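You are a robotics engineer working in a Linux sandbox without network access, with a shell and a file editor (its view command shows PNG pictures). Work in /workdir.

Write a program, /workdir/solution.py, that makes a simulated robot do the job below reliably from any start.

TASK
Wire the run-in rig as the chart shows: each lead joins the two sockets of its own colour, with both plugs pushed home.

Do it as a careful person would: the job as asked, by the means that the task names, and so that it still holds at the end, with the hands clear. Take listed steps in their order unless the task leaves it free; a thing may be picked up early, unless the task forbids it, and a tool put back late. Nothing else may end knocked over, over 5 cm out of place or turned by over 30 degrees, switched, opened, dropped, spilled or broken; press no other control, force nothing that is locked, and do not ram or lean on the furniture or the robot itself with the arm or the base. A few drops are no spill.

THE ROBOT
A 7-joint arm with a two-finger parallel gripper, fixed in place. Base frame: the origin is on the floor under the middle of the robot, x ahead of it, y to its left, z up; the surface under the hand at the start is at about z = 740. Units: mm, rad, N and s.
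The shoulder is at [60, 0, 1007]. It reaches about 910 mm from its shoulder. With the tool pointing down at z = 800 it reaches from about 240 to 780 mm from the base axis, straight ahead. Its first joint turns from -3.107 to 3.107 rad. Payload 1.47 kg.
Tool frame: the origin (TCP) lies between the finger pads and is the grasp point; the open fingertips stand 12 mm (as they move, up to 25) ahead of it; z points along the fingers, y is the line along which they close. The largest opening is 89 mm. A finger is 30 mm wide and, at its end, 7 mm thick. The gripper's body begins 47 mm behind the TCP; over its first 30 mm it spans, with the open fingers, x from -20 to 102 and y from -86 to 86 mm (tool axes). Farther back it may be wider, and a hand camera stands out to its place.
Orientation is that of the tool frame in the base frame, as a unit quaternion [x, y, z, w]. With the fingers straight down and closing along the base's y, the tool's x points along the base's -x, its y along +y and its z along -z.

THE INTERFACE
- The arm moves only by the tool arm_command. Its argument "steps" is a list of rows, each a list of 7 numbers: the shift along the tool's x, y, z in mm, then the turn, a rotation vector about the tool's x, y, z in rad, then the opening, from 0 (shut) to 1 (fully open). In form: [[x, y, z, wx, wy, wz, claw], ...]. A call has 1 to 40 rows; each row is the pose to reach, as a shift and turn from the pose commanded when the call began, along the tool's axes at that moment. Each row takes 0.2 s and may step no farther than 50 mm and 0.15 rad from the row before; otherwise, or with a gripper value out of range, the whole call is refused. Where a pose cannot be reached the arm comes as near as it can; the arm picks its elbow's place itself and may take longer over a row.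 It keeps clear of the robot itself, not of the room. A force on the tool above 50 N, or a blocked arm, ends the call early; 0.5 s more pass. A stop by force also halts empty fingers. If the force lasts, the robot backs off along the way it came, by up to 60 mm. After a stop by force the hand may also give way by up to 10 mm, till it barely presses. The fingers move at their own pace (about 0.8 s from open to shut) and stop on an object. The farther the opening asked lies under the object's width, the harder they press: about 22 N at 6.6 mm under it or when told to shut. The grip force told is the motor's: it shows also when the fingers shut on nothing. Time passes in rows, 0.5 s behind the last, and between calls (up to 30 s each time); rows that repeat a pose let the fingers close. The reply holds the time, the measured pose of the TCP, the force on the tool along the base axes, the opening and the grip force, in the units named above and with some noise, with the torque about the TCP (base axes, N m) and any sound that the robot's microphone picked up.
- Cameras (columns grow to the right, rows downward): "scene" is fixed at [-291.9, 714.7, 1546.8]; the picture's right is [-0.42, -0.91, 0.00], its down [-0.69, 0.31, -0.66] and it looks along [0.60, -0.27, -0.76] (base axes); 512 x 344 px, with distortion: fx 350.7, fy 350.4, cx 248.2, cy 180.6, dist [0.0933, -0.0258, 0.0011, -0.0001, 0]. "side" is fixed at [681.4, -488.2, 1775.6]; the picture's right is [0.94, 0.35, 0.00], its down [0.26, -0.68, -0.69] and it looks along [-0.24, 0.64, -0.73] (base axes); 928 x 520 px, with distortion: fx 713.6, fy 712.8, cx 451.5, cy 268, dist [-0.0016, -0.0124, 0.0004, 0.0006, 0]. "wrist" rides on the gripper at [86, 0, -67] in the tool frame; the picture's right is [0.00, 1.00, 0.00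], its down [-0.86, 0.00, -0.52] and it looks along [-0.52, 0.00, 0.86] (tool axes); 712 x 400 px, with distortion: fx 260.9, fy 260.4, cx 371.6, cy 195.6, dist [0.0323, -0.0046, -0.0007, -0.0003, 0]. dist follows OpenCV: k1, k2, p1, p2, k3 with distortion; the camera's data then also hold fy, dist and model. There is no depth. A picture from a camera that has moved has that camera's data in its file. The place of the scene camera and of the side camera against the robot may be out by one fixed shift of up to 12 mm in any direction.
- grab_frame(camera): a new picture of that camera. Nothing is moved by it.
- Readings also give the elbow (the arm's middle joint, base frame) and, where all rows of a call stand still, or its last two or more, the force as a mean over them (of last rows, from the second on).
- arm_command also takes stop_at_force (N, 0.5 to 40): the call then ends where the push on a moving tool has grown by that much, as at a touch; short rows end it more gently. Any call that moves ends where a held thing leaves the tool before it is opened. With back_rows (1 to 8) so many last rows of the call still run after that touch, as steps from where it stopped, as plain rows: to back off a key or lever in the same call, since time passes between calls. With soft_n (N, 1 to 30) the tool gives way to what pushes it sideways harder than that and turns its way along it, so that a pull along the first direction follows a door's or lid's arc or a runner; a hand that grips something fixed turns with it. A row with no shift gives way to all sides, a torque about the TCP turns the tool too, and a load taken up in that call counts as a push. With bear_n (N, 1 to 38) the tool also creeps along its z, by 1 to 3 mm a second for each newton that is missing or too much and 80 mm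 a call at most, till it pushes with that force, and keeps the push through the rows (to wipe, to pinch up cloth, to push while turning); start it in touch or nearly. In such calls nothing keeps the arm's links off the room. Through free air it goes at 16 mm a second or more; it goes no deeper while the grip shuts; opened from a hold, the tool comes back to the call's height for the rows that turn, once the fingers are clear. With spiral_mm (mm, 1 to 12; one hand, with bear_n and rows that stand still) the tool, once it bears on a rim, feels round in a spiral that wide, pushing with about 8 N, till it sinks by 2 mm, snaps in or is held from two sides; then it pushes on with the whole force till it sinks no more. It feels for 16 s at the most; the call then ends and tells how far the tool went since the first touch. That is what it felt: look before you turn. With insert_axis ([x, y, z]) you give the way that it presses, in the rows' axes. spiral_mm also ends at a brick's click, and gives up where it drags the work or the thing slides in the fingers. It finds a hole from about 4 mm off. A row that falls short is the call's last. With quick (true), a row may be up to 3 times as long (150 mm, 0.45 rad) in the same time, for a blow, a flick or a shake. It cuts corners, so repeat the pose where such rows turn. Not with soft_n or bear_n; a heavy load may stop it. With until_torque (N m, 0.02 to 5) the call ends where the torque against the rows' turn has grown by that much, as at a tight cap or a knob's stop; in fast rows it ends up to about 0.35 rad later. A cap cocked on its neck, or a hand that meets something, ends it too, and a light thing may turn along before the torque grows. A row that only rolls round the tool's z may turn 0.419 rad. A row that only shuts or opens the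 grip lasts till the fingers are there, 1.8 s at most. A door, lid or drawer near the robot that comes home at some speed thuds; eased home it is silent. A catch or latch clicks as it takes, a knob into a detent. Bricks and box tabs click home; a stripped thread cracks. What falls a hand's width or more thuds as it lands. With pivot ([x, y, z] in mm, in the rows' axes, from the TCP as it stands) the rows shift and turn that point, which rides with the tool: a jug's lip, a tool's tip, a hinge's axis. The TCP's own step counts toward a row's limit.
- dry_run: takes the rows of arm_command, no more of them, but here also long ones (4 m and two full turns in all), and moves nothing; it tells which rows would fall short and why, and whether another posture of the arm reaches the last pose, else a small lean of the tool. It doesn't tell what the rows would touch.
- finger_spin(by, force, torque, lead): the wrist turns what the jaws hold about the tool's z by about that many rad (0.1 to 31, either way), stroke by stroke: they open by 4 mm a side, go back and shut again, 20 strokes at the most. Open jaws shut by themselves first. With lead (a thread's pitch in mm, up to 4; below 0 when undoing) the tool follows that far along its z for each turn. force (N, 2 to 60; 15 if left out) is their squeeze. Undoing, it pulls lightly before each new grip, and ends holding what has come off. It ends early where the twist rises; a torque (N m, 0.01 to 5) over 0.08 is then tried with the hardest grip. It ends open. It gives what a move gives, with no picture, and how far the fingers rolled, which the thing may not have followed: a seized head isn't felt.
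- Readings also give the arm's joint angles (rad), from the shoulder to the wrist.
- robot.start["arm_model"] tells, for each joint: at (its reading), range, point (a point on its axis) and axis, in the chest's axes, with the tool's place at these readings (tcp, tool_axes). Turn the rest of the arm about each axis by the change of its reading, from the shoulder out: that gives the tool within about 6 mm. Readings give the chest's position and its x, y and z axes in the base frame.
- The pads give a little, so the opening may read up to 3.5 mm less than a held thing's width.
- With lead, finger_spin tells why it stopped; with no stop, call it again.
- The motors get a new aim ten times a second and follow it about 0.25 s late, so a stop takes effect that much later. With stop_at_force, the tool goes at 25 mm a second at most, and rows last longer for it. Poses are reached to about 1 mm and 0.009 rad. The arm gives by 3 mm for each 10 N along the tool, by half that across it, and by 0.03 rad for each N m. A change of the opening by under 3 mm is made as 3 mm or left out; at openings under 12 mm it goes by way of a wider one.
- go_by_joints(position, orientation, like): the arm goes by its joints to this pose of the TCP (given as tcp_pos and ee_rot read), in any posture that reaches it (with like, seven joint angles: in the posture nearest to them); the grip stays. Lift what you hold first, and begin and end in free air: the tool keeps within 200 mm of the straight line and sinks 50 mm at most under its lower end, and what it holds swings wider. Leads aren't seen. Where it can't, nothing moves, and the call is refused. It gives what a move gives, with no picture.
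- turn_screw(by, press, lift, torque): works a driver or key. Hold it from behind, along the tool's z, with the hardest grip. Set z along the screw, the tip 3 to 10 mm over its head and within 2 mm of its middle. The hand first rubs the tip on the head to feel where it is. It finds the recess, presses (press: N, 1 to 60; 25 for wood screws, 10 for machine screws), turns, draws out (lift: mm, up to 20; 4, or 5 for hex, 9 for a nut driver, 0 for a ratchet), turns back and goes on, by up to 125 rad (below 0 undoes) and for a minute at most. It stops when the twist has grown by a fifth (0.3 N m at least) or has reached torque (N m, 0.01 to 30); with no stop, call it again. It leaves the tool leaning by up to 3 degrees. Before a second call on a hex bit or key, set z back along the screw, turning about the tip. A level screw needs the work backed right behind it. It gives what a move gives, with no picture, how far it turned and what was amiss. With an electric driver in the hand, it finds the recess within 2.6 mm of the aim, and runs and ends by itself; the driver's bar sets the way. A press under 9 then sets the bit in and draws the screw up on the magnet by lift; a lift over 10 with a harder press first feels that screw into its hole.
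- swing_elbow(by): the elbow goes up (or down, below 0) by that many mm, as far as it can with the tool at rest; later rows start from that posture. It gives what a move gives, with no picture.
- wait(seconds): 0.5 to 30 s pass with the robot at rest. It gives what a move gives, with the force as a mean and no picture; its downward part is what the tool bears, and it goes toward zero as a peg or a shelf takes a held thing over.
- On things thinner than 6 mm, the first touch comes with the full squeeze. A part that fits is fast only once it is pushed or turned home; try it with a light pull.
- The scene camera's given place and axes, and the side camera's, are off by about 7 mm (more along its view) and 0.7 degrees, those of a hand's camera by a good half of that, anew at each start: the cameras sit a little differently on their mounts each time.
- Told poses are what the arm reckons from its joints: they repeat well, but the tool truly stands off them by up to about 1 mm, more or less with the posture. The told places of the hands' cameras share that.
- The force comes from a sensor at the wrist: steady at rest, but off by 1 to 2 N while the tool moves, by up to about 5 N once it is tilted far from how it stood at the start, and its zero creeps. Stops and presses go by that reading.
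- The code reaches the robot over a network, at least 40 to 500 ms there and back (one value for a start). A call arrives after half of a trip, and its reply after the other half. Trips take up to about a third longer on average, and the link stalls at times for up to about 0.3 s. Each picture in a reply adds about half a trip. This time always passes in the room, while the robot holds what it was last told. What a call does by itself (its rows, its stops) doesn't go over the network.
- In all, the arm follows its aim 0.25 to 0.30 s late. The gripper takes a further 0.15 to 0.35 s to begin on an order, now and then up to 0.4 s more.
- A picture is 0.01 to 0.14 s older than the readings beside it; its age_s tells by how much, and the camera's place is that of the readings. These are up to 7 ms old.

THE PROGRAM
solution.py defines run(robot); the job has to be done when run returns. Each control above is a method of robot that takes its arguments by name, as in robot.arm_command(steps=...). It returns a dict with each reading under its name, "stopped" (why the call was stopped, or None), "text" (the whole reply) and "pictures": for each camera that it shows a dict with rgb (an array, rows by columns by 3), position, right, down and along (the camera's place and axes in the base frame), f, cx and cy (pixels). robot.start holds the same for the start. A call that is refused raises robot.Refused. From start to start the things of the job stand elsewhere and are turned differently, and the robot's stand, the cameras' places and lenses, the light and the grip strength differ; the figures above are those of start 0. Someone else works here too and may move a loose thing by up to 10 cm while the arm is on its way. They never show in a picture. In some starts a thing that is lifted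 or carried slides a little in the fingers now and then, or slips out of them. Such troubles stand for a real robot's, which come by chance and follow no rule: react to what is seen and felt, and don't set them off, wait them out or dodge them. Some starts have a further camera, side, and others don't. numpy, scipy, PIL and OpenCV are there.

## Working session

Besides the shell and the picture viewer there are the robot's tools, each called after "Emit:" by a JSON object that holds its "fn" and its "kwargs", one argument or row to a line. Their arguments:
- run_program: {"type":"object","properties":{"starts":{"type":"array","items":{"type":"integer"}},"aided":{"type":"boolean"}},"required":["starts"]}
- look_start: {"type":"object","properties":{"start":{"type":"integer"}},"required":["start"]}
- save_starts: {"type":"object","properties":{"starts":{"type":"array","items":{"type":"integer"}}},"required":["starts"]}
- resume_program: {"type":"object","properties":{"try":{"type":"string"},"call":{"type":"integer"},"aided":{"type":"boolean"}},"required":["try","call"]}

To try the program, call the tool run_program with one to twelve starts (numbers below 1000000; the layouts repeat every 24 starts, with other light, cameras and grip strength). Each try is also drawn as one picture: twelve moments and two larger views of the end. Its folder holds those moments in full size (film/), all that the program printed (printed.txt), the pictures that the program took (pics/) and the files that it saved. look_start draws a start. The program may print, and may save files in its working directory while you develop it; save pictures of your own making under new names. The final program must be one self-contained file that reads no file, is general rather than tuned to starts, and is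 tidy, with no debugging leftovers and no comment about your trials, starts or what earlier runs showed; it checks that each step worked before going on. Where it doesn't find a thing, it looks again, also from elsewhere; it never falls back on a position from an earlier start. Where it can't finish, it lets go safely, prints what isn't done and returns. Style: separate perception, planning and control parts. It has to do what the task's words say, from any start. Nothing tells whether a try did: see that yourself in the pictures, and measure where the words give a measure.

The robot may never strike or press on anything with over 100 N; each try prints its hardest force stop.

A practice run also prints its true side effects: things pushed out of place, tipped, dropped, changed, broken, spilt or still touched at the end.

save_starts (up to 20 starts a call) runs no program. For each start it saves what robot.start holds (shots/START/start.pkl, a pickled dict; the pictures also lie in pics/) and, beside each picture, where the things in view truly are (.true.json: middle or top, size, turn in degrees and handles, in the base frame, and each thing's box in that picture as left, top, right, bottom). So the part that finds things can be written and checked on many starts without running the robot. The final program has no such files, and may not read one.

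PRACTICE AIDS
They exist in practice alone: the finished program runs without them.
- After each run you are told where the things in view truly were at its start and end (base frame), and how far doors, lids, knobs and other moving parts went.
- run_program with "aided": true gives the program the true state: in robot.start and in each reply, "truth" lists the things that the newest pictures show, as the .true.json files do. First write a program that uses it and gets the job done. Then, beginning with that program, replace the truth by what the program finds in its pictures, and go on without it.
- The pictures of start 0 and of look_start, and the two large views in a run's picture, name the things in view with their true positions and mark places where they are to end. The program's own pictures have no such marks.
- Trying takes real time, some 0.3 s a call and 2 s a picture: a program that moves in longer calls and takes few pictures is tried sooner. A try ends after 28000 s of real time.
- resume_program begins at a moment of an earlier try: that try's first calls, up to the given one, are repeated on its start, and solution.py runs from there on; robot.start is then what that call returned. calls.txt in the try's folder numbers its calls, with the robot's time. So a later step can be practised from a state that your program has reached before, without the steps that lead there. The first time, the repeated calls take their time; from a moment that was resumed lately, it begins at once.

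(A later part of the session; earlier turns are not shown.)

```bash
cd /workdir && sed -n 420,490p parts/p3_do.py && cat parts/p9_dev.py
```

```text
        if not self.lift(held):
            self.planner.failed_grips.append(pick.grip.spot)
            return self.lay_down()
        if not pick.direct:
            return self.set_down(plug.colour, held)
        if not self.insert(socket, held):
            return self.give_up(socket, held)
        self.let_go()
        view = self.look()
        self.bench.seated.add(socket)
        self.bench.update(view)
        self.check_seat(socket, view)

    def inspect(self):
        """Looks at every seated plug once more, from the front; True if none has come out."""
        count = len(self.bench.seated)
        for group in ((7, 8, 9), (4, 5, 6), (2, 3), (0, 1)):
            view = self.look_at_sockets(np.mean([SOCKETS[socket][1] for socket in group]))
            for socket in self.bench.seated.intersection(group):
                self.check_seat(socket, view)
        return len(self.bench.seated) == count

    def choose(self):
        """The next plug and its socket, looking round for plugs as needed; None if no plug can be taken."""
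        bench = self.bench
        while len(self.searched) < 2 and bench.unseen_colours():
            self.search(bench.unseen_colours()[0])
        move = self.planner.next_move(self.arm.pose.p)
        while move is None and bench.open_colours() and self.search(bench.open_colours()[0]):
            move = self.planner.next_move(self.arm.pose.p)
        return move

    def work(self):
        """Wires plug after plug until all are seen to be seated, or nothing more helps."""
        bench, draws = self.bench, 0
        for _ in range(self.MOST_MOVES):
            try:
                move, colours = self.choose(), bench.open_colours()
                if move is not None:
                    self.wire(*move)
                elif colours and draws < self.MOST_DRAWS:
                    draws += 1
                    self.draw_out(colours[draws % len(colours)])
                elif self.inspect():
                    break
            except (Setback, self.arm.robot.Refused, ValueError, cv2.error) as setback:
                print("Trying again:", setback)
                if self.arm.claw == 0:
                    self.lay_down()

    def do(self):
        """Does the job; returns what is left undone."""
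        bench = self.bench
        if not (self.find_rig() and self.survey()):
            return ["the rig's sockets were not found, so no lead is plugged in"]
        self.work()
        if self.rise(TRAVEL_HEIGHT):
            self.arm.move(self.planner.in_lane(self.arm.aim, TRAVEL_HEIGHT))
        return [f"{colour} socket {k + 1} of 10 has " + ("no plug" if k not in bench.seated else "a plug that is not home")
                for k, (colour, _) in enumerate(SOCKETS) if k not in self.home]


def run(robot):
    undone = Wiring(robot).do()
    print("Not done: " + "; ".join(undone) if undone else "All ten plugs are home.")


# ---- development wrapper (not part of the final program)
import pickle, time, traceback
np.set_printoptions(precision=1, suppress=True, linewidth=200)
LIMIT = 2000
_LOG = []
_T = [0.0]
_W = [None]
_F = []
def say(*a):
    if not _F: _F.append(open('trace.txt', 'w'))
    print('%6.1f' % _T[0], *a, flush=True, file=_F[0])
class Setback(Exception):
    def __init__(s, text):
        super().__init__(text); say('SETBACK', text)
class Recorder:
    def __init__(s, robot):
        s.r, s.start, s.Refused = robot, robot.start, robot.Refused
        _LOG.append(('start', None, dict(robot.start, pictures={k: dict(p, rgb=None) for k, p in robot.start['pictures'].items()}))); s.n = 0; s.truth = robot.start.get('truth')
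    def __getattr__(s, name):
        def call(**kw):
            if _T[0] - s.start['t'] > LIMIT: raise TimeoutError('watchdog')
            try: r = getattr(s.r, name)(**kw)
            except s.Refused as e:
                _LOG.append((name, kw, str(e))); say('REFUSED', name, e); raise
            _T[0] = r.get('t', _T[0])
            q = dict(r)
            if q.get('pictures'):
                s.n += 1
                q['pictures'] = {k: dict(p, rgb=None) for k, p in q['pictures'].items()}
                say('   picture', s.n, 'call', len(_LOG))
            _LOG.append((name, kw, q))
            if r.get('stopped'): say('   STOP call', len(_LOG) - 1, ('force' if 'as much as was asked' in r['stopped'] else r['stopped'][:150]), r.get('contact_force'), r.get('opening'))
            if name == 'go_by_joints': say('   by joints', r['joint angles'])
            if 'out of reach' in r['text']: say('   SHORT call', len(_LOG) - 1)
            for k in r:
                if 'sound' in k or 'heard' in k: say('   SOUND', r[k])
            return r
        return call
def _loc(p):
    rig = _W[0].bench.rig
    return '%s h%.0f' % (rig.frame.to_local(p.p), np.degrees(wrap(p.heading - rig.heading)))
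def _hook(owner, name, after):
    f = owner[name] if isinstance(owner, dict) else getattr(owner, name)
    def g(*a, **k):
        r = f(*a, **k); after(r, *a, **k); return r
    if isinstance(owner, dict): owner[name] = g
    else: setattr(owner, name, g)
G = globals()
_hook(G, 'calibrate', lambda r, *a: say('calibrate', r[1][:3], np.degrees(r[1][3:]), r[0].frame.p, r[2], round(r[3], 2)))
_hook(Bench, 'update', lambda r, b, *a: say('   loose', ' | '.join('%s%s %s %.2f' % ('*' * (p in r), p.colour[:3], _loc(p.pose), p.trust) for p in b.loose if p in r), '; kept', len(b.loose) - len(r)))
_hook(Planner, 'next_move', lambda r, *a: say('MOVE', r and (r[0].colour, _loc(r[0].pose), '%.2f' % r[0].trust, r[1]), sorted({u[:3] + '>' + l[:3] for u, l, _ in a[0].bench.crossings if {u, l} <= set(a[0].bench.open_colours())})))
_hook(Planner, 'plan_pick', lambda r, *a: say('   pick', r and (r.grip.part, 'set %.0f' % np.linalg.norm((r.grip.centre - r.grip.spot.p)[:2]), r.grip.opening, r.grip.gap, 'lean %.0f' % np.degrees(np.arccos(-r.tool.R[2, 2])), 'direct' if r.direct else 'STAGE', 'back' * r.grip.backwards, '%.1f %.1f %.1f' % (r.grip.crowding, r.grip.cost, r.cost), str(r.posture[[2, 6]]))))
_hook(Planner, 'plan_set_down', lambda r, pl, c, t, held, *a: say('   set down', r and _loc(r * held)))
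_hook(Wiring, 'grasp', lambda r, w, *a: say('   grasp', r.p))
_hook(G, 'find_pin', lambda r, *a: r is None and say('   NO PIN'))
_hook(G, 'refine_hold', lambda r, v, c, h: say('   pin', r and (h.to_local(r.to_base([PIN_TIP, 0, 0])) - [PIN_TIP, 0, 0]), r and 'pitch %.1f' % -np.degrees(h.step_to(r)[4])))
_hook(Arm, 'grip', lambda r, a, *o: say('   shut', a.opening, r, 'force', _LOG[-1][2]['grasp_force']))
_hook(G, 'shows_body', lambda r, *a: r or say('   NO BODY'))
_hook(Arm, 'feel_for_hole', lambda r, *a: say('   SPIRAL'))
_hook(G, 'find_hole', lambda r, v, g, rig: say('   hole', None if r is None else rig.frame.R.T @ (r - g)))
_hook(Wiring, 'depth_of', lambda r, w, held, hole: say('   depth', w.bench.rig.frame.R.T @ ((w.arm.pose * held).to_base([PIN_TIP, 0, 0]) - hole), 'F', w.bench.rig.frame.R.T @ w.arm.force))
_hook(G, 'seat_gap', lambda r, v, rig, k: say('   gap', k, r if r is None else round(r, 1)))
_hook(Wiring, 'search', lambda r, w, c: say('search', c, r))
_hook(Planner, 'grips_in_space', lambda r, pl, c, leads: say('TUG', c, {k: len(v) for k, v in leads.items()}, [(_loc(g.spot), g.backwards, round(g.cost, 1), round(g.crowding, 1)) for g in r[:3]]))
def run(robot):
    t0 = time.time(); rec = Recorder(robot)
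    try:
        _W[0] = Wiring(rec); undone = _W[0].do()
        print("Not done: " + "; ".join(undone) if undone else "All ten plugs are home.")
    except Exception:
        print(traceback.format_exc())
    finally:
        pickle.dump(_LOG, open('log.pkl', 'wb'))
    say('real', round(time.time() - t0), 'pictures', rec.n)
```

```bash
cd /workdir && cat parts/p2_plan.py
```

```text
# ======================================================================== planning

GRIP_OPENING = 26.0
BODY_WIDTHS, CORD_WIDTHS = (10.8, 19.0), (0.6, 10.5)     # that the shut fingers may read
USUAL_SETBACK = 8.0      # of the TCP behind the middle of a plug
HOVER_HEIGHT = 70.0      # of the hand over a grip, where it looks at the plug
CARRY_HEIGHT = 100.0     # of the TCP over the bench
TRAVEL_HEIGHT = 215.0    # of the TCP over the bench, where no loop of cord reaches the fingers
LANE = -95.0             # the hand travels at least this far in front of the face
DRAG_LIFT = 18.0         # of a cord by which a plug is drawn along
STAND_OFF = 24.0         # of the pin from the face, where plug and hole are both in sight
LEANS = np.radians([0, 6, 12, 22])
HOPELESS = 20.0          # the cost from which a grip is not tried

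# Places to look from, in the rig's frame: TCP, then heading, lean and roll in degrees.
CALIBRATION_STATIONS = (((-155, 20, 310), (0, 0, 0)), ((-110, 220, 160), (0, 0, -20)), ((-95, 120, 120), (-30, 0, 0)),
                        ((-85, 0, 160), (0, 20, 0)), ((-50, -46, 85), (0, 0, 0)), ((-120, -200, 160), (-10, 0, 15)))
SPARE_STATIONS = tuple(((-75, y, 140), (y / 30, 0, 0)) for y in range(-260, 261, 130))
SEARCH_STATIONS = tuple(((x, y, z), (y / 30, lean, 0))
                        for x, z, lean in ((-140, 190, 0), (-20, 160, -22)) for y in range(-390, 391, 130))


class Kinematics:
    """Joint angles for poses of the tool, from the told model of the arm."""

    def __init__(self, start):
        model = start["arm_model"]
        chest = Pose(start["chest position"], np.transpose(start["chest axes"]))
        self.rest = np.array(model["at"], float)
        self.points = chest.to_base(model["point"])
        self.axes = np.array([unit(chest.R @ axis) for axis in model["axis"]])
        self.tool = chest * Pose(model["tcp"], np.transpose(model["tool_axes"]))
        self.shoulder = self.points[0]
        self.low, self.high = np.transpose(model["range"]) + np.array([[0.06], [-0.06]])
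        self.low[[0, 2, 3, 4]], self.high[[0, 2, 4]] = (-1.95, -1.3, 0.75, -1.1), (1.95, 1.3, 1.1)

    def forward(self, joints):
        pose = Pose(np.zeros(3), np.eye(3))
        for point, axis, angle in zip(self.points, self.axes, joints - self.rest):
            rotation = turn(axis * angle)
            pose = pose * Pose(point - rotation @ point, rotation)
        return pose * self.tool

    def distance(self, place):
        return float(np.linalg.norm((place - self.shoulder)[:2]))

    def postures(self, pose):
        """The joint angles that reach a pose with the elbow up: two sets near the stop of the wrist's roll."""
        def errors(joints):
            return np.r_[self.forward(joints).step_to(pose) * [1, 1, 1, 300, 300, 300], joints[2], joints[4]]

        azimuth = heading_of(pose.p - self.shoulder)
        roll = wrap(azimuth - pose.heading)
        postures = []
        for last in {roll, roll - 2 * np.pi * np.sign(roll)} if abs(roll) > 2.3 else {roll}:
            guess = np.clip([azimuth, 0.4, 0, 1.8, 0, 1.0, last], self.low + 0.01, self.high - 0.01)
            fit = least_squares(errors, guess, bounds=(self.low, self.high), max_nfev=30, ftol=1e-3)
            if np.linalg.norm(fit.fun[:6]) < 0.5:
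                postures.append(fit.x)
        return postures

    @staticmethod
    def connected(first, second):
        """Whether the hand gets from one posture to the other by the shorter turn, with the elbow not swung round."""
        return abs((second - first) @ [1, 0, 1, 0, 0, 0, -1]) < 2.6 and abs(first[2]) < 1.6

    def effort(self, posture, present):
        return 0.5 * posture[2] ** 2 + (0 if self.connected(present, posture) else 0.5)

    def best_posture(self, pose, present, direct=False):
        """The easiest posture for a pose, or None; with direct, only one that needs no full turn of the wrist."""
        postures = [posture for posture in self.postures(pose) if not direct or self.connected(present, posture)]
        return min(postures, key=lambda posture: self.effort(posture, present), default=None)


@functools.lru_cache(maxsize=None)
def hand_points(opening):
    return np.concatenate([grid(*(np.linspace(low, high, 3) for low, high in box)) for box in hand_boxes(opening)])


def hand_clearance(tool, opening, spheres):
    """The least distance of the hand, with the slot between its fingers, from rows of centre and radius."""
    if not len(spheres):
        return np.inf
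    local, half = tool.to_local(spheres[:, :3]), opening / 2 + 7
    slot = ((-15, 15), (-half, half), (-50, finger_reach(opening)))
    return min(np.min(box_distance(local, box) - spheres[:, 3]) for box in hand_boxes(opening) + [slot])


def plug_spheres(poses):
    along = np.array([[x, 0, 0] for x in (-28, -21, -13, -3, 7, 16, 22, 28)], float)
    radii = [3.3, 4.7, 7, 7, 7, 2, 2, 2]
    return np.array([np.c_[pose.to_base(along), radii] for pose in poses]).reshape(-1, 4)


def cord_spheres(rig, socket):
    """Where the cord of a seated plug is likely to hang, up to the middle of the lead's loop."""
    span = SOCKETS[sum(rig.sockets_of(SOCKETS[socket][0])) - socket][1] - SOCKETS[socket][1]
    radius, lengths = abs(span) / 2, np.arange(8, CORD_LENGTH / 2 + 8, 11)
    straight = np.minimum(lengths, (CORD_LENGTH - np.pi * radius) / 2)
    angles = (lengths - straight) / radius
    points = np.c_[BOOT_END - straight - radius * np.sin(angles), span / 2 * (1 - np.cos(angles)),
                   -40 * ramp(lengths, 0, 130) ** 1.5]
    return np.c_[rig.seat(socket).to_base(points), 3 + lengths / 12]


class Grip:
    """A way to take hold of a lead whose plug has its middle at centre.

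    spot: where the fingers close, at the level that the lead lies on, heading as the hand does;
    part: "body" if the plug can go in as it is held, else "end" or "cord";
    gap: of the fingertips over the spot; widths: the least and most that the shut fingers may read;
    crowding: the share of the cost that comes from other leads.
    """

    def __init__(self, centre, spot, part="body", backwards=False, opening=GRIP_OPENING):
        self.centre, self.part, self.backwards, self.opening = centre, part, backwards, opening
        self.spot, self.setback = spot.nudged([0, 0, 0, 0, 0, np.pi * backwards]), np.linalg.norm((centre - spot.p)[:2])
        self.gap, self.widths = (0.8, CORD_WIDTHS) if part == "cord" else (1.5, BODY_WIDTHS)
        self.cost, self.crowding, self.least_lean = 0.0, 0.0, 0.0

    def leans(self):
        """The leans of the hand at which the fingertips still reach well down the sides of the body."""
        return LEANS[self.gap + (self.setback * (self.part != "cord") + 5) * np.sin(LEANS) < 9.5]

    def tool(self, lean=0.0):
        """The pose of the hand that has its fingertips on the spot."""
        tool = tool_pose(np.zeros(3), self.spot.heading, lean)
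        tips = self.spot.p + (self.gap + 15 * np.sin(lean)) * UP
        return tool.shifted(tips - finger_reach(self.opening) * tool.R[:, 2])


class Pick:
    """A grip with the hand's pose and posture for it.

    direct: the plug can go straight to its socket; ready: the hand already hovers over the grip.
    """

    def __init__(self, grip, tool, posture, direct, ready, cost):
        self.grip, self.tool, self.posture, self.direct, self.ready, self.cost = grip, tool, posture, direct, ready, cost


class Planner:
    """Chooses what to do next, and how, from what is known of the bench."""

    def __init__(self, kinematics, bench):
        self.kinematics, self.bench = kinematics, bench
        self.failed_grips, self.failed_sockets = [], []

    def station(self, place, angles, joints):
        """A pose to look from, given in the rig's frame and turned a little if the arm gets there more easily so."""
        rig, kinematics, options = self.bench.rig, self.kinematics, []
        heading, lean, roll = np.radians(angles)
        for swing in (0, -0.2, 0.2, -0.45, 0.45):
            pose = tool_pose(rig.frame.to_base(place), rig.heading + heading + swing, lean, roll)
            options += [(abs(swing) + kinematics.effort(posture, joints), pose) for posture in kinematics.postures(pose)]
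        return min(options, key=lambda option: option[0])[1] if options else None

    def in_lane(self, pose, height):
        """The pose drawn back to the lane in front of the rig, at a height over the bench."""
        rig = self.bench.rig
        ahead = max(rig.frame.to_local(pose.p)[0] - LANE, 0)
        return pose.shifted(-ahead * rig.inward).at_height(rig.bench_z + height)

    def overhead(self, pose):
        """The pose raised to the height for travel, at a distance from the shoulder that suits the arm."""
        outward, distance = unit((pose.p - self.kinematics.shoulder) * [1, 1, 0]), self.kinematics.distance(pose.p)
        height = max(pose.p[2], self.bench.rig.bench_z + TRAVEL_HEIGHT)
        return pose.shifted((np.clip(distance, 450, 660) - distance) * outward).at_height(height)

    def clears_rig(self, tool, opening, margin=2.0):
        return self.bench.rig.clearance(tool.to_base(hand_points(round(opening)))).min() > margin

    def blocking(self, tool, opening, sockets, loop_cost=4.0):
        """The cost of having the hand here while these sockets are taken: by a plug, its stiff cord end or its loop."""
        rig, cost = self.bench.rig, 0.0
        for socket in sockets:
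            if np.linalg.norm(rig.holes[socket] - tool.p) < 260:
                cord = cord_spheres(rig, socket)
                cost += (20 * ramp(hand_clearance(tool, opening, plug_spheres([rig.seat(socket)])), 3, 1)
                         + 5 * ramp(hand_clearance(tool, opening, cord[:3]), 2, -3)
                         + loop_cost * ramp(hand_clearance(tool, opening, cord[3:]), 3, -12))
        return cost

    def usual_grip(self, plug_pose):
        spot = Pose.lying(plug_pose.p, plug_pose.heading).at_height(self.bench.rig.bench_z)
        return Grip(plug_pose.p, spot.nudged([-USUAL_SETBACK, 0, 0, 0, 0, 0]))

    def weigh_cords(self, plug, grip):
        """Notes the cost of the cords that lie or hang where the fingers go; a shallow grip stays above those beside."""
        length, sides = np.arange(-16, 17, 2), np.outer([-1, 1], np.arange(9, grip.opening / 2 + 9, 2)).ravel()
        others, seated = set(COLOURS) - {plug.colour}, self.bench.seated_colours()
        strips = grip.spot.to_base(grid(length, sides, [CORD_RADIUS]))
        beside, foreign = plug.cords_at(strips, set(COLOURS)), plug.cords_at(strips, others)
        across = plug.cords_at(grip.spot.to_base(grid(length, (-4, 0, 4), [4 if grip.part == "cord" else 15])), others)
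        hanging = plug.cords_at(grip.spot.to_base(grid(length, np.r_[sides, -4, 0, 4], (18, 34))), others & seated)
        shallow = max(beside, hanging) > 0.5 and grip.part != "cord"
        if shallow:
            grip.gap = 5.3
            grip.crowding += 1 + 0.3 * max(grip.setback - USUAL_SETBACK, 0)
        if max(foreign, across, hanging) > 0.5:
            grip.widths = (grip.widths[0], min(grip.widths[1], 16.0))
        grip.crowding += 4 * beside * (not shallow) + 6 * across + 1.5 * hanging

    def rated(self, grips, obstacles):
        """Those grips that keep clear of the rig, the cheapest first once obstacles and past failures are counted."""
        clear = []
        for grip in grips:
            grip.least_lean = next((lean for lean in grip.leans() if self.clears_rig(grip.tool(lean), grip.opening)), None)
            if grip.least_lean is not None:
                tool = grip.tool(grip.least_lean)
                grip.crowding += (10 * ramp(hand_clearance(tool, grip.opening, obstacles), 1.5, -1)
                                  + self.blocking(tool, grip.opening, self.bench.seated, 1.5)
                                  + sum(2 * grip.spot.near(other, 9, 0.3) + 1.5 * grip.spot.near(other, 25, np.inf)
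                                        for other in self.failed_grips))
                grip.cost += 0.4 * (grip.opening < GRIP_OPENING) + 5 * grip.least_lean + grip.crowding
                clear.append(grip)
        return sorted(clear, key=lambda grip: grip.cost)

    def grips_for(self, plug):
        """The ways to take a plug that lies on the bench, by its body or by the cord behind it."""
        floor = Pose.lying(plug.pose.p, plug.pose.heading).at_height(self.bench.rig.bench_z)
        spots = [(floor.nudged([-setback, 0, 0, 0, 0, 0]), cost, part) for setback, cost, part in
                 ((USUAL_SETBACK, 0, "body"), (15, 0.9, "body"), (22, 2.5, "body"), (-5, 5, "end"))]
        spots += [(pose.at_height(floor.p[2]), 6 + 0.4 * k, "cord") for k, pose in enumerate(plug.cord[1:10:2])]
        under_loop = any(np.linalg.norm(plug.pose.p - place) < 10 for place in self.bench.under_loops)
        grips = []
        for (spot, cost, part), backwards, opening in itertools.product(spots, (False, True), (GRIP_OPENING, 21.0)):
            grip = Grip(plug.pose.p, spot, "end" if backwards and part == "body" else part, backwards, opening)
            grip.cost = max(cost, 3) + 3 if backwards else cost
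            grip.crowding = 9.0 * (under_loop and part != "cord")
            self.weigh_cords(plug, grip)
            grips.append(grip)
        return self.rated(grips, plug_spheres([other.pose for other in self.bench.loose if other is not plug]))

    def grips_in_space(self, colour, leads):
        """The ways to take a lead near its loose end, wherever that hangs, given the points of all leads."""
        bench, own = self.bench, leads[colour]
        anchors = bench.anchors(colour)
        for anchor in anchors:
            own = own[np.linalg.norm(own - anchor - 30 * bench.rig.inward, axis=1) > 45]
        if not len(own):
            return []
        others = np.concatenate([points for name, points in leads.items() if name != colour])
        end, pieces = loose_end(own)
        grips = []
        for (piece, clearness), backwards in itertools.product(pieces, (False, True)):
            spot = piece.at_height(max(piece.p[2] - 11, bench.rig.bench_z))
            grip = Grip(end, spot, "cord", backwards, 30.0)
            inside = box_distance(spot.to_local(others), ((-16, 16), (-22, 22), (0, 100))) < 0
            grip.widths, grip.crowding = (CORD_WIDTHS[0], BODY_WIDTHS[1]), 6 * ramp(np.sum(inside), 0, 25)
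            grip.cost = (min(np.linalg.norm(piece.p - end) / 25, 8) + 8 * ramp(clearness, 0.5, 0.2) + backwards
                         + sum(6 * ramp(np.linalg.norm(piece.p - anchor), 105, 35) for anchor in anchors))
            grips.append(grip)
        return self.rated(grips, [])

    def pairing_cost(self, plug, socket):
        """The cost of a lead's first plug going to this socket: a crossed cord, or the other plug dragged along."""
        rig, hole, cost = self.bench.rig, self.bench.rig.holes[socket], 0.0
        for twin in (other.pose.p for other in self.bench.loose_of(plug.colour) if other is not plug):
            rest = rig.holes[sum(rig.sockets_of(plug.colour)) - socket]
            side = (plug.pose.p - twin) @ rig.left
            cost += (3 * (side * (hole - rest) @ rig.left < 0) + 1 * (side * (hole - twin) @ rig.left < 0)
                     + max(np.linalg.norm(twin - hole) - CORD_LENGTH, 0) / 100)
        return cost

    def lifting_cost(self, plug, other):
        """The cost of taking a plug up while another lies loose on a lead that crosses over its own."""
        return max((ramp(np.linalg.norm(plug.pose.p - place), 200, 60)
                    * (1 + 7 * ramp(np.linalg.norm(other.pose.p - place), 150, 30))
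                    for upper, lower, place in self.bench.crossings if (upper, lower) == (other.colour, plug.colour)),
                   default=0.0)

    def urgency_cost(self, plug, grips, hand):
        """Why a plug should wait: it is crowded, doubtful or far.

        One that is awkward anyhow needs the room now.
        """
        awkward = min(grip.cost - grip.crowding for grip in grips)
        return (grips[0].cost - 1.3 * awkward + 3 * (1 - plug.trust) + np.linalg.norm(plug.pose.p - hand) / 700
                + max(self.kinematics.distance(plug.pose.p) - 715, 0) / 30
                + 2.5 * (len(self.bench.open_sockets(plug.colour)) - 1))

    def next_move(self, hand):
        """The plug and socket that begin the order in which the plugs are least in each other's way, or None."""
        bench = self.bench
        plugs, now, blocked = [], [], []
        for plug in bench.loose:
            grips = self.grips_for(plug)
            if grips and grips[0].cost < HOPELESS:
                plugs.append(plug)
                now.append(self.urgency_cost(plug, grips, hand))
                tool = self.usual_grip(plug.pose).tool()
                blocked.append([min(self.blocking(tool, GRIP_OPENING, [k]), 10) for k in range(len(SOCKETS))])
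        under = [[self.lifting_cost(plug, other) for other in plugs] for plug in plugs]
        pairing = {(n, k): self.pairing_cost(plug, k) for n, plug in enumerate(plugs) for k in bench.open_sockets(plug.colour)}

        def options(left, taken):
            for (n, k), pair in pairing.items():
                if n in left and k not in taken:
                    first = all(SOCKETS[other][0] != plugs[n].colour for other in taken)
                    cost = pair * first + sum(blocked[n][other] for other in taken) + sum(under[n][m] for m in left)
                    yield cost + rest(left - {n}, taken | {k}), n, k

        @functools.lru_cache(maxsize=None)
        def rest(left, taken):
            return min((cost for cost, _, _ in options(left, taken)), default=0.0)

        moves = [(cost + now[n] + 2 * self.failed_sockets.count(k), n, k)
                 for cost, n, k in options(frozenset(range(len(plugs))), frozenset())]
        return (plugs[min(moves)[1]], min(moves)[2]) if moves else None

    def plan_pick(self, grips, socket, joints, loyalty=0.0):
        """The best of these grips on a plug that is bound for a socket, as a pick; None if none will do.

        loyalty is the cost of a pick over which the hand does not yet hover.
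        """
        rig, kinematics, best = self.bench.rig, self.kinematics, None
        below = kinematics.forward(joints).shifted(-HOVER_HEIGHT * UP)

        @functools.lru_cache(maxsize=None)
        def at_socket(lean):
            return kinematics.postures(tool_pose(rig.seat(socket).p + 20 * UP, rig.heading, lean))

        for grip in grips:
            if grip.cost >= (HOPELESS if best is None else min(best.cost, HOPELESS)):
                break
            for lean in (lean for lean in grip.leans() if lean >= grip.least_lean):
                tool = grip.tool(lean)
                postures = kinematics.postures(tool) if self.clears_rig(tool, grip.opening) else []
                for posture in postures:
                    onward = [other for other in at_socket(lean) if kinematics.connected(posture, other)]
                    direct = bool(onward) and grip.part == "body"
                    ready = kinematics.connected(joints, posture) and below.near(tool, 25, 0.3)
                    cost = grip.cost + 5 * (lean - grip.least_lean) + kinematics.effort(posture, joints) + loyalty * (not ready)
                    cost += kinematics.effort(onward[0], posture) if direct else 3.5 * (grip.part == "body")
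                    if best is None or cost < best.cost:
                        best = Pick(grip, tool, posture, direct, ready, cost)
                if postures:
                    break
        return best

    def plan_set_down(self, colour, tool, held, joints, dragged):
        """The hand's pose that lays a plug on a free spot, from where it is easily picked up again.

        held is the plug's pose in the tool frame; a dragged plug trails behind the hand on its cord.
        """
        bench, rig = self.bench, self.bench.rig
        here = (tool * held).p
        anchors = bench.anchors(colour)
        tether = 0.85 * (CORD_LENGTH - BOOT_END - np.linalg.norm((here - tool.p)[:2])) if dragged else 185
        targets = []
        for x, y, heading in grid(np.arange(-200, -79, 20), np.arange(-400, 401, 20), np.radians([0, -30, 30, -65, 65])):
            spot = Pose.lying(rig.frame.to_base([x, y, BODY_HALF]), rig.heading + heading)
            target, distance = spot * held.inverse(), np.linalg.norm((spot.p - here)[:2])
            if distance < 260 and rig.frame.to_local(target.p)[0] > -235:
                cost = (abs(heading) + distance / 120 + max(x + 100, 0) / 20
                        + sum(max(np.linalg.norm(target.p - anchor) - tether, 0) / 6 for anchor in anchors)
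                        + max(self.kinematics.distance(spot.p) - 660, 0) / 20
                        + max(430 - self.kinematics.distance(target.p), 0) / 40
                        + 3 * sum(np.linalg.norm(spot.p - other.p) < 30 for other in self.failed_grips)
                        + 4 * dragged * abs(wrap(heading_of(tool.p - target.p) - spot.heading)))
                targets.append((cost, spot, target))
        area = grid(np.arange(-36, 37, 3), np.arange(-24, 25, 3), [0])
        neighbours = plug_spheres([other.pose for other in bench.loose])

        def crowding(spot, target):
            hands = [self.usual_grip(spot).tool(), target] + [tool.nudged(tool.step_to(target) / 2)] * dragged
            return (50 * bench.clutter(spot.to_base(area), colour).mean() + 5 * (hand_clearance(target, 40, neighbours) < 3)
                    + sum(self.blocking(hand, GRIP_OPENING, bench.seated) for hand in hands))

        targets = [(cost + crowding(spot, target), target)
                   for cost, spot, target in sorted(targets, key=lambda entry: entry[0])[:300]]
        for _, target in sorted(targets, key=lambda entry: entry[0])[:60]:
            if self.clears_rig(target, GRIP_OPENING) and self.kinematics.best_posture(target, joints, True) is not None:
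                return target
        return None
```

```bash
cd /workdir && sed -n 1,380p parts/p1_see.py
```

```text
# ======================================================================== perception

BLUR_GROWTH = 0.8        # by so much the bright tip of a pin reaches too far in a picture
HOME_GAP = 0.9           # the gap that the body's rounded edge leaves at a plug that is home
VOXEL = 2.5


def read(image, pixels):
    """Bilinear values of an image at an array of pixel positions."""
    u = np.clip(pixels[..., 0], 0, image.shape[1] - 1.001)
    v = np.clip(pixels[..., 1], 0, image.shape[0] - 1.001)
    i, j = v.astype(int), u.astype(int)
    a, b = v - i, u - j
    if image.ndim == 3:
        a, b = a[..., None], b[..., None]
    upper = image[i, j] * (1 - b) + image[i, j + 1] * b
    lower = image[i + 1, j] * (1 - b) + image[i + 1, j + 1] * b
    return upper * (1 - a) + lower * a


def ramp(value, zero, one):
    return np.clip((value - zero) / (one - zero), 0, 1)


class View:
    """A picture of the hand camera, with the tool's pose and opening when it was taken."""

    def __init__(self, picture, tool, opening, mount):
        self.rgb = np.asarray(picture["rgb"], np.float32)
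        self.shape = self.rgb.shape[:2]
        self.focal = np.array([picture["f"], picture.get("fy", picture["f"])], float)
        self.centre = np.array([picture["cx"], picture["cy"]], float)
        self.matrix = np.r_[np.c_[np.diag(self.focal), self.centre], [UP]]
        self.dist = np.array(picture.get("dist", np.zeros(5)), float)
        pixels = np.indices(self.shape, np.float32)[::-1].reshape(2, -1, 1).transpose(1, 2, 0).copy()
        self.undistorted = cv2.undistortPoints(pixels, self.matrix, self.dist, P=self.matrix).reshape(*self.shape, 2)
        axes = np.array([picture["right"], picture["down"], picture["along"]], float).T
        self.told = Pose(picture["position"], Rotation.from_matrix(axes).as_matrix())
        self.tool, self.opening = tool, opening
        self.set_mount(mount)

    def set_mount(self, mount):
        """Corrects the told place of the camera by a shift and turn in its own axes."""
        self.camera = self.told.nudged(mount)

    def project(self, points):
        local = self.camera.to_local(points)
        flat = np.clip(local[..., :2] / np.maximum(local[..., 2:], 1e-3), -2.2, 2.2)
        x, y = flat[..., 0], flat[..., 1]
        k1, k2, p1, p2, k3 = self.dist
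        r2 = np.minimum(x * x + y * y, 4.0)
        gain = 1 + r2 * (k1 + r2 * (k2 + r2 * k3))
        u = x * gain + 2 * p1 * x * y + p2 * (r2 + 2 * x * x)
        v = y * gain + p1 * (r2 + 2 * y * y) + 2 * p2 * x * y
        return np.stack([u, v], -1) * self.focal + self.centre

    def on_plane(self, pixels, point, normal=UP):
        pixels = np.asarray(pixels, float)
        flat = cv2.undistortPoints(pixels.reshape(-1, 1, 2), self.matrix, self.dist)[:, 0]
        rays = np.c_[flat, np.ones(len(flat))] @ self.camera.R.T
        reach = (np.asarray(point) - self.camera.p) @ normal / (rays @ normal + 1e-12)
        reach = np.where(reach > 0, np.minimum(reach, 1e4), 1e4)
        return (self.camera.p + rays * reach[:, None]).reshape(pixels.shape[:-1] + (3,))

    def pixel_size(self, points):
        return self.camera.to_local(points)[..., 2] / self.focal[0]

    def shows(self, points, margin=0.0):
        pixels = self.project(points)
        limit = np.array(self.shape[::-1]) - 1 - margin
        return np.all((pixels >= margin) & (pixels <= limit), -1) & (self.pixel_size(points) > 0)

    def sample(self, points, image=None):
        return read(self.rgb if image is None else image, self.project(points))

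    def cover(self, frame, boxes):
        """Mask of the pixels covered by boxes given in a frame."""
        mask = np.zeros(self.shape, np.uint8)
        for box in boxes:
            lines = [np.linspace(a, b, 17) for a, b in itertools.combinations(corners(box), 2)]
            local = self.camera.to_local(frame.to_base(np.concatenate(lines)))
            local = local[local[:, 2] > 8]
            if len(local) > 2:
                pixels = local[:, :2] / local[:, 2:] * self.focal + self.centre
                cv2.fillConvexPoly(mask, cv2.convexHull(np.round(8 * pixels).astype(np.int32)), 1, shift=3)
        return cv2.remap(mask, self.undistorted, None, cv2.INTER_NEAREST, borderMode=cv2.BORDER_REPLICATE) > 0

    def segment(self, bench_colour):
        """Per pixel: how much it looks like each lead colour, and whether the hand hides it."""
        r, g, b = np.moveaxis((cv2.GaussianBlur(self.rgb, (0, 0), 0.5) + 4) / (bench_colour + 4), -1, 0)
        maps = {"red": ramp((r - g - np.maximum(g - b, 0)) / r, 0.10, 0.42),
                "green": ramp((g - r - np.maximum(b - g, 0)) / g, 0.10, 0.40),
                "blue": ramp((b - np.maximum(r, g)) / b, 0.17, 0.40),
                "yellow": ramp((np.minimum(r, g) - b) / g, 0.12, 0.42)}
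        coloured = ramp(np.max(list(maps.values()), 0), 0.1, 0.5)
        maps["black"] = ramp(1.5 * r - 0.5 * b, 0.60, 0.40) * (1 - coloured)
        self.maps, self.bench_colour = maps, bench_colour
        self.hidden = self.cover(self.tool, hand_boxes(self.opening)[:-1])


def bench_colour_in(view, rig=None):
    """The bench's colour in this light: in front of the rig or, lacking that, the commonest warm tone."""
    if rig is None:
        pixels = view.rgb[::3, ::3].reshape(-1, 3) + 1
        warmth = np.log(pixels[:, 0] / pixels[:, 2])
        warm = pixels[(warmth > 0.12) & (warmth < 0.6) & (pixels[:, 1] > 0.5 * np.percentile(pixels[:, 1], 95))]
        return np.median(warm if len(warm) > 200 else pixels, 0)
    ahead, left = np.meshgrid(np.arange(-200, -40, 5.0), np.arange(-300, 300, 5.0))
    points = rig.frame.to_base(np.stack([ahead, left, 0 * ahead], -1).reshape(-1, 3))
    return np.median(view.sample(points[view.shows(points)]), 0)


class Rig:
    """The rig's frame and the centres of its socket holes."""

    def __init__(self, holes):
        self.holes = np.array(holes, float)
        offsets = np.array([offset for _, offset in SOCKETS], float)
        left, middle = np.polyfit(offsets, self.holes, 1)
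        self.frame = Pose.lying(middle - SOCKET_HEIGHT * UP, heading_of(left) - np.pi / 2)
        self.heading, self.bench_z = self.frame.heading, self.frame.p[2]
        self.inward, self.left = self.frame.R[:, 0], self.frame.R[:, 1]

    def sockets_of(self, colour):
        return [k for k, (name, _) in enumerate(SOCKETS) if name == colour]

    def seat(self, socket):
        """The pose of a plug that is pushed home in a socket."""
        return Pose(self.holes[socket] - BODY_FRONT * self.inward, self.frame.R)

    def clearance(self, points):
        local = self.frame.to_local(points)
        return np.min([box_distance(local, box) for box in RIG_BOXES], 0)


def round_spots(view):
    """Colour and place, at socket height, of every small round patch of colour."""
    spots = []
    for colour in COLOURS:
        mask = ndimage.binary_fill_holes(view.maps[colour] > 0.5).astype(np.uint8)
        count, labels, stats, middles = cv2.connectedComponentsWithStats(mask)
        for k in range(1, count):
            area = stats[k, cv2.CC_STAT_AREA]
            if not 10 < area < 1500:
                continue
            rows, columns = np.nonzero(labels == k)
            ellipse = 4 * np.pi * np.sqrt(max(np.linalg.det(np.cov(columns, rows)), 1e-3))
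            place = view.on_plane(middles[k], (NOMINAL_BENCH_Z + SOCKET_HEIGHT) * UP)
            if area > 0.85 * ellipse and area * view.pixel_size(place) ** 2 < 700:
                spots.append((colour, place))
    return spots


def find_rig(view):
    """Matches the row of sockets to the round patches in a picture; None if it is not there."""
    spots = round_spots(view)
    if len(spots) < 4:
        return None
    places = np.array([place for _, place in spots])
    offsets = np.array([offset for _, offset in SOCKETS], float)
    alike = np.array([[colour == name for name, _ in SOCKETS] for colour, _ in spots])
    best, best_score = None, 3.2
    for (i, a), (j, b) in itertools.combinations(zip(*np.nonzero(alike)), 2):
        if i == j or abs(offsets[a] - offsets[b]) < 70:
            continue
        left = (places[i] - places[j]) / (offsets[a] - offsets[b])
        holes = places[i] + np.outer(offsets - offsets[a], left)
        if abs(np.linalg.norm(left) - 1) > 0.08 or np.cross(left, UP) @ (holes[4] - view.camera.p) < 20:
            continue
        misses = np.where(alike, np.linalg.norm(places[:, None] - holes, axis=-1), np.inf).min(0)
        score = np.sum(ramp(misses, 12, 4))
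        if score > best_score:
            best, best_score = holes, score
    return None if best is None else Rig(best)


def fit_disc(view, centre, rig, angles):
    """Fits a circle to the rim of a socket's disc along spokes at these angles.

    Returns its centre and whether the rim is there all along.
    """
    spokes = np.outer(np.cos(angles), rig.left) + np.outer(np.sin(angles), UP)
    circle = np.c_[np.cos(angles), np.sin(angles), np.ones_like(angles)]
    radii = np.arange(7.5, 14.1, 0.25)
    for _ in range(3):
        profile = view.sample(centre + spokes[:, None] * radii[:, None])
        disc, face = np.median(profile[:, :4], (0, 1)), np.median(profile[:, -4:], (0, 1))
        share = (profile - face) @ (disc - face) / max(np.sum((disc - face) ** 2), 1.0)
        edge = radii[0] - 0.125 + 0.25 * np.clip(share, 0, 1).sum(1)
        fit = least_squares(lambda x: circle @ x - edge, [0, 0, DISC_RADIUS], loss="cauchy", f_scale=0.3)
        centre = centre + fit.x[0] * rig.left + fit.x[1] * UP
    return centre, np.mean(np.abs(fit.fun) < 0.7) > 0.85 and abs(fit.x[2] - DISC_RADIUS) < 1.0


def find_disc(view, colour, guess, rig, search):
    """The centre of a socket's disc near a guess, in the plane of the face; None if it is not seen whole."""
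    ticks = np.arange(-search - 16, search + 16.1, 0.5)
    across, up = np.meshgrid(ticks, ticks)
    patch = view.sample(guess + across[..., None] * rig.left + up[..., None] * UP, view.maps[colour])
    radius = np.hypot(*np.meshgrid(np.arange(-16, 16.1, 0.5), np.arange(-16, 16.1, 0.5)))
    inner, outer = (radius > 4) & (radius < 9.5), (radius > 11.5) & (radius < 15)
    pattern = inner / inner.sum() - outer / outer.sum()
    match = cv2.matchTemplate(patch.astype(np.float32), pattern.astype(np.float32), cv2.TM_CCORR)
    _, contrast, _, (column, row) = cv2.minMaxLoc(match)
    centre = guess + (column * 0.5 - search) * rig.left + (row * 0.5 - search) * UP
    if contrast < 0.35 or not view.shows(centre, 14 / view.pixel_size(centre)):
        return None
    centre, whole = fit_disc(view, centre, rig, np.linspace(0, 2 * np.pi, 48, endpoint=False))
    return centre if whole else None


def find_hole(view, guess, rig):
    """The centre of a socket's hole, as the point about which the middle of its disc is symmetric."""
    across, up = grid(np.arange(-4.5, 4.6, 0.5), np.arange(-4.5, 4.6, 0.5)).T
    offsets = (np.outer(across, rig.left) + np.outer(up, UP))[np.hypot(across, up) < 4.6]

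    def asymmetry(shift):
        centre = guess + shift[0] * rig.left + shift[1] * UP
        patch = view.sample(centre + offsets)
        return (patch - patch[::-1]).ravel() / (2 * np.sqrt(patch.size * patch.var(0).mean()) + 1e-6)

    starts = itertools.product(np.arange(-3.5, 3.6, 0.5), repeat=2)
    fit = least_squares(asymmetry, min(starts, key=lambda shift: np.sum(asymmetry(shift) ** 2)), max_nfev=15)
    if np.linalg.norm(fit.fun) > 0.45 or np.abs(fit.x).max() > 4:
        return None
    return guess + fit.x[0] * rig.left + fit.x[1] * UP


def calibrate(views, rig, mount, search):
    """Adjusts the camera's mount and the sockets' places to the discs in several views.

    Returns the rig, the mount, the number of discs used in each view and the remaining error in pixels.
    """
    seen = []
    for n, view in enumerate(views):
        view.set_mount(mount)
        for k, (colour, _) in enumerate(SOCKETS):
            centre = find_disc(view, colour, rig.holes[k], rig, search) if view.shows(rig.holes[k]) else None
            if centre is not None:
                seen.append((n, k, view.project(centre)))
    counts = [sum(n == m for m, _, _ in seen) for n in range(len(views))]
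    if len(seen) < 4:
        return rig, mount, counts, np.inf
    layout = np.array([[0, offset, SOCKET_HEIGHT] for _, offset in SOCKETS], float)
    which, sockets, pixels = (np.array(column) for column in zip(*seen))

    def holes_for(x):
        return Pose.lying(x[6:9], x[9]).to_base(layout + x[10:].reshape(-1, 3))

    def errors(x):
        for view in views:
            view.set_mount(x[:6])
        shown = np.array([view.project(holes_for(x)) for view in views])
        return np.r_[(shown[which, sockets] - pixels).ravel() / 0.3, x[:3] / 6, x[3:6] / 0.01,
                     (x[8] - NOMINAL_BENCH_Z) / 2, x[10:] / 0.4]

    start = np.r_[mount, rig.frame.p, rig.heading, np.zeros(layout.size)]
    scale = np.r_[np.ones(3), np.full(3, 0.004), np.ones(3), 0.004, np.ones(layout.size)]
    x = least_squares(errors, start, loss="soft_l1", f_scale=1.5, x_scale=scale).x
    error = 0.3 * np.median(np.abs(errors(x)[:pixels.size]))
    return Rig(holes_for(x)), x[:6], counts, error


def plug_parts():
    """Points whose hulls are a plug's body, its boot with the first bit of cord, and its pin."""
    def ring(x, radius):
        angles = np.linspace(0, 2 * np.pi, 12, endpoint=False)
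        return np.c_[np.full(12, x), radius * np.cos(angles), radius * np.sin(angles)]

    def block(inset):
        x, y, z = inset
        return corners(((BODY_REAR + x, BODY_FRONT - x), (y - BODY_HALF, BODY_HALF - y), (z - BODY_HALF, BODY_HALF - z)))

    body = np.concatenate([block(0.6 * (1 - np.eye(3)[k])) for k in range(3)])
    boot = np.concatenate([ring(BODY_REAR, 4.7), ring(BOOT_END, 3.1)])
    pin = np.concatenate([ring(BODY_FRONT, PIN_RADIUS), ring(PIN_TIP - 0.8, PIN_RADIUS), ring(PIN_TIP, 1.3)])
    cord = np.concatenate([ring(BOOT_END, CORD_RADIUS), ring(BOOT_END - 12, CORD_RADIUS)])
    return body, boot, cord, pin


PLUG_PARTS = plug_parts()


def outline_distances(view, pose, pixels):
    """Signed pixel distances from the outline of a plug's coloured part and of its pin."""
    distances = []
    for part in PLUG_PARTS:
        points = view.project(pose.to_base(part))
        hull = points[cv2.convexHull(points.astype(np.float32), returnPoints=False)[:, 0]]
        sides = np.roll(hull, -1, 0) - hull
        normals = np.c_[sides[:, 1], -sides[:, 0]] / (np.linalg.norm(sides, axis=1, keepdims=True) + 1e-9)
        distances.append((pixels @ normals.T - np.sum(normals * hull, 1)).max(-1))
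    return np.min(distances[:3], 0), distances[3]


def pixels_around(view, pose, margin):
    """The grid of pixels that holds a plug's outline and a margin; it may reach out of the picture."""
    points = view.project(pose.to_base(np.concatenate(PLUG_PARTS)))
    low, high = np.floor(points.min(0) - margin).astype(int), np.ceil(points.max(0) + margin).astype(int)
    return np.stack(np.meshgrid(np.arange(low[0], high[0] + 1), np.arange(low[1], high[1] + 1)), -1)


def evidence_at(view, colour, pixels, ignore):
    """At whole pixels: the share of the lead's colour, the share of brass, and how far the pixel counts."""
    rows, columns = np.clip(pixels[..., 1], 0, view.shape[0] - 1), np.clip(pixels[..., 0], 0, view.shape[1] - 1)
    others = [view.maps[name][rows, columns] for name in COLOURS if name not in (colour, "black", "yellow")]
    weight = (1 - ramp(np.max(others, 0), 0.2, 0.6)) * ~ignore[rows, columns]
    weight = weight * (rows == pixels[..., 1]) * (columns == pixels[..., 0])
    return view.maps[colour][rows, columns], view.maps["yellow"][rows, columns], weight


def behind_boot(view, pose, pixels):
    """Whether pixels lie farther back than the first bit of cord, where its course is unknown."""
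    end, middle = view.project(pose.to_base([[BOOT_END - 5, 0, 0], [0, 0, 0]]))
    return (pixels - end) @ (middle - end) < 0


def fit_plug(sights, colour, pose, spread, rounds=3):
    """Fits a plug's outline to (view, ignored pixels) pairs; spread is the doubt in its six freedoms.

    Returns the pose and a score from 0 to 1.
    """
    spread = np.asarray(spread, float)
    scale = np.array([1, 1, 1, 0.05, 0.03, 0.03, 0.3])
    x = np.zeros(7)
    for blur in np.linspace(1.4, 0.6, rounds):
        samples = []
        for view, ignore in sights:
            now = pose.nudged(x)
            pixels = pixels_around(view, now, 5).reshape(-1, 2)
            body, pin = outline_distances(view, now, pixels)
            own, brass, weight = evidence_at(view, colour, pixels, ignore)
            keep = (np.abs(np.minimum(body, pin)) < 3.5 * blur + 1) & (weight > 0) & ~behind_boot(view, now, pixels)
            if colour != "yellow":
                near_pin = pin < 3.5 * blur + 1
                own, weight = np.maximum(own, brass * near_pin), weight * np.where(near_pin, 1, 1 - brass)
            samples.append((view, pixels[keep], own[keep], weight[keep]))

        def errors(x):
            terms = []
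            for view, pixels, own, weight in samples:
                distance = np.minimum(*outline_distances(view, pose.nudged(x), pixels)) - x[6]
                terms.append((0.5 - 0.5 * np.tanh(distance / (1.4 * blur)) - own) * weight)
            return np.concatenate(terms + [0.6 * x[:6] / spread, [0.6 * x[6] / 0.4]])

        x = least_squares(errors, x, x_scale=scale, max_nfev=8, xtol=1e-3, ftol=1e-3).x
    pose = pose.nudged(x)
    return pose, min(plug_score(view, colour, pose, ignore) for view, ignore in sights)


def plug_score(view, colour, pose, ignore):
    """How well a plug at this pose explains the picture: filled outline, free rim, a brass pin that ends."""
    pixels = pixels_around(view, pose, 6).reshape(-1, 2)
    body, pin = outline_distances(view, pose, pixels)
    own, brass, weight = evidence_at(view, colour, pixels, ignore)
    weight = weight * ~behind_boot(view, pose, pixels)
    outside = np.minimum(body, pin)
    inside, rim, on_pin = body < -0.7, (outside > 1.0) & (outside < 4), (pin < -0.3) & (body > 1.0)
    if weight[inside].sum() < 0.45 * max(inside.sum(), 10):
        return 0.0

    def mean(values, where, otherwise):
        return (values[where] @ weight[where] + 2 * otherwise) / (weight[where].sum() + 2)

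    def seen_at(x, image):
        points = pose.to_base([[x, y, 0] for y in np.arange(-6, 6.1)])
        return np.max(view.sample(points, image) * (view.sample(points, ignore) < 0.1) * view.shows(points))

    filled = max(mean(own, inside, 0) - mean(own, rim, 0.3), 0)
    has_pin = ramp(mean(brass, on_pin, 0.25), 0.05, 0.45)
    runs_on = min(seen_at(PIN_TIP + gap, view.maps[colour]) for gap in (7, 12, 17))
    return float(filled * (0.5 + 0.5 * has_pin) * (1 - 0.3 * runs_on))


def match_plug(view, colour, poses, ignore, reach):
    """Of several trial poses, the one and the pixel shift (up to reach) that suit the picture best."""
    best = (-np.inf, None, None)
    for pose in poses:
        pixels = pixels_around(view, pose, 4)
        body, pin = outline_distances(view, pose, pixels)
```

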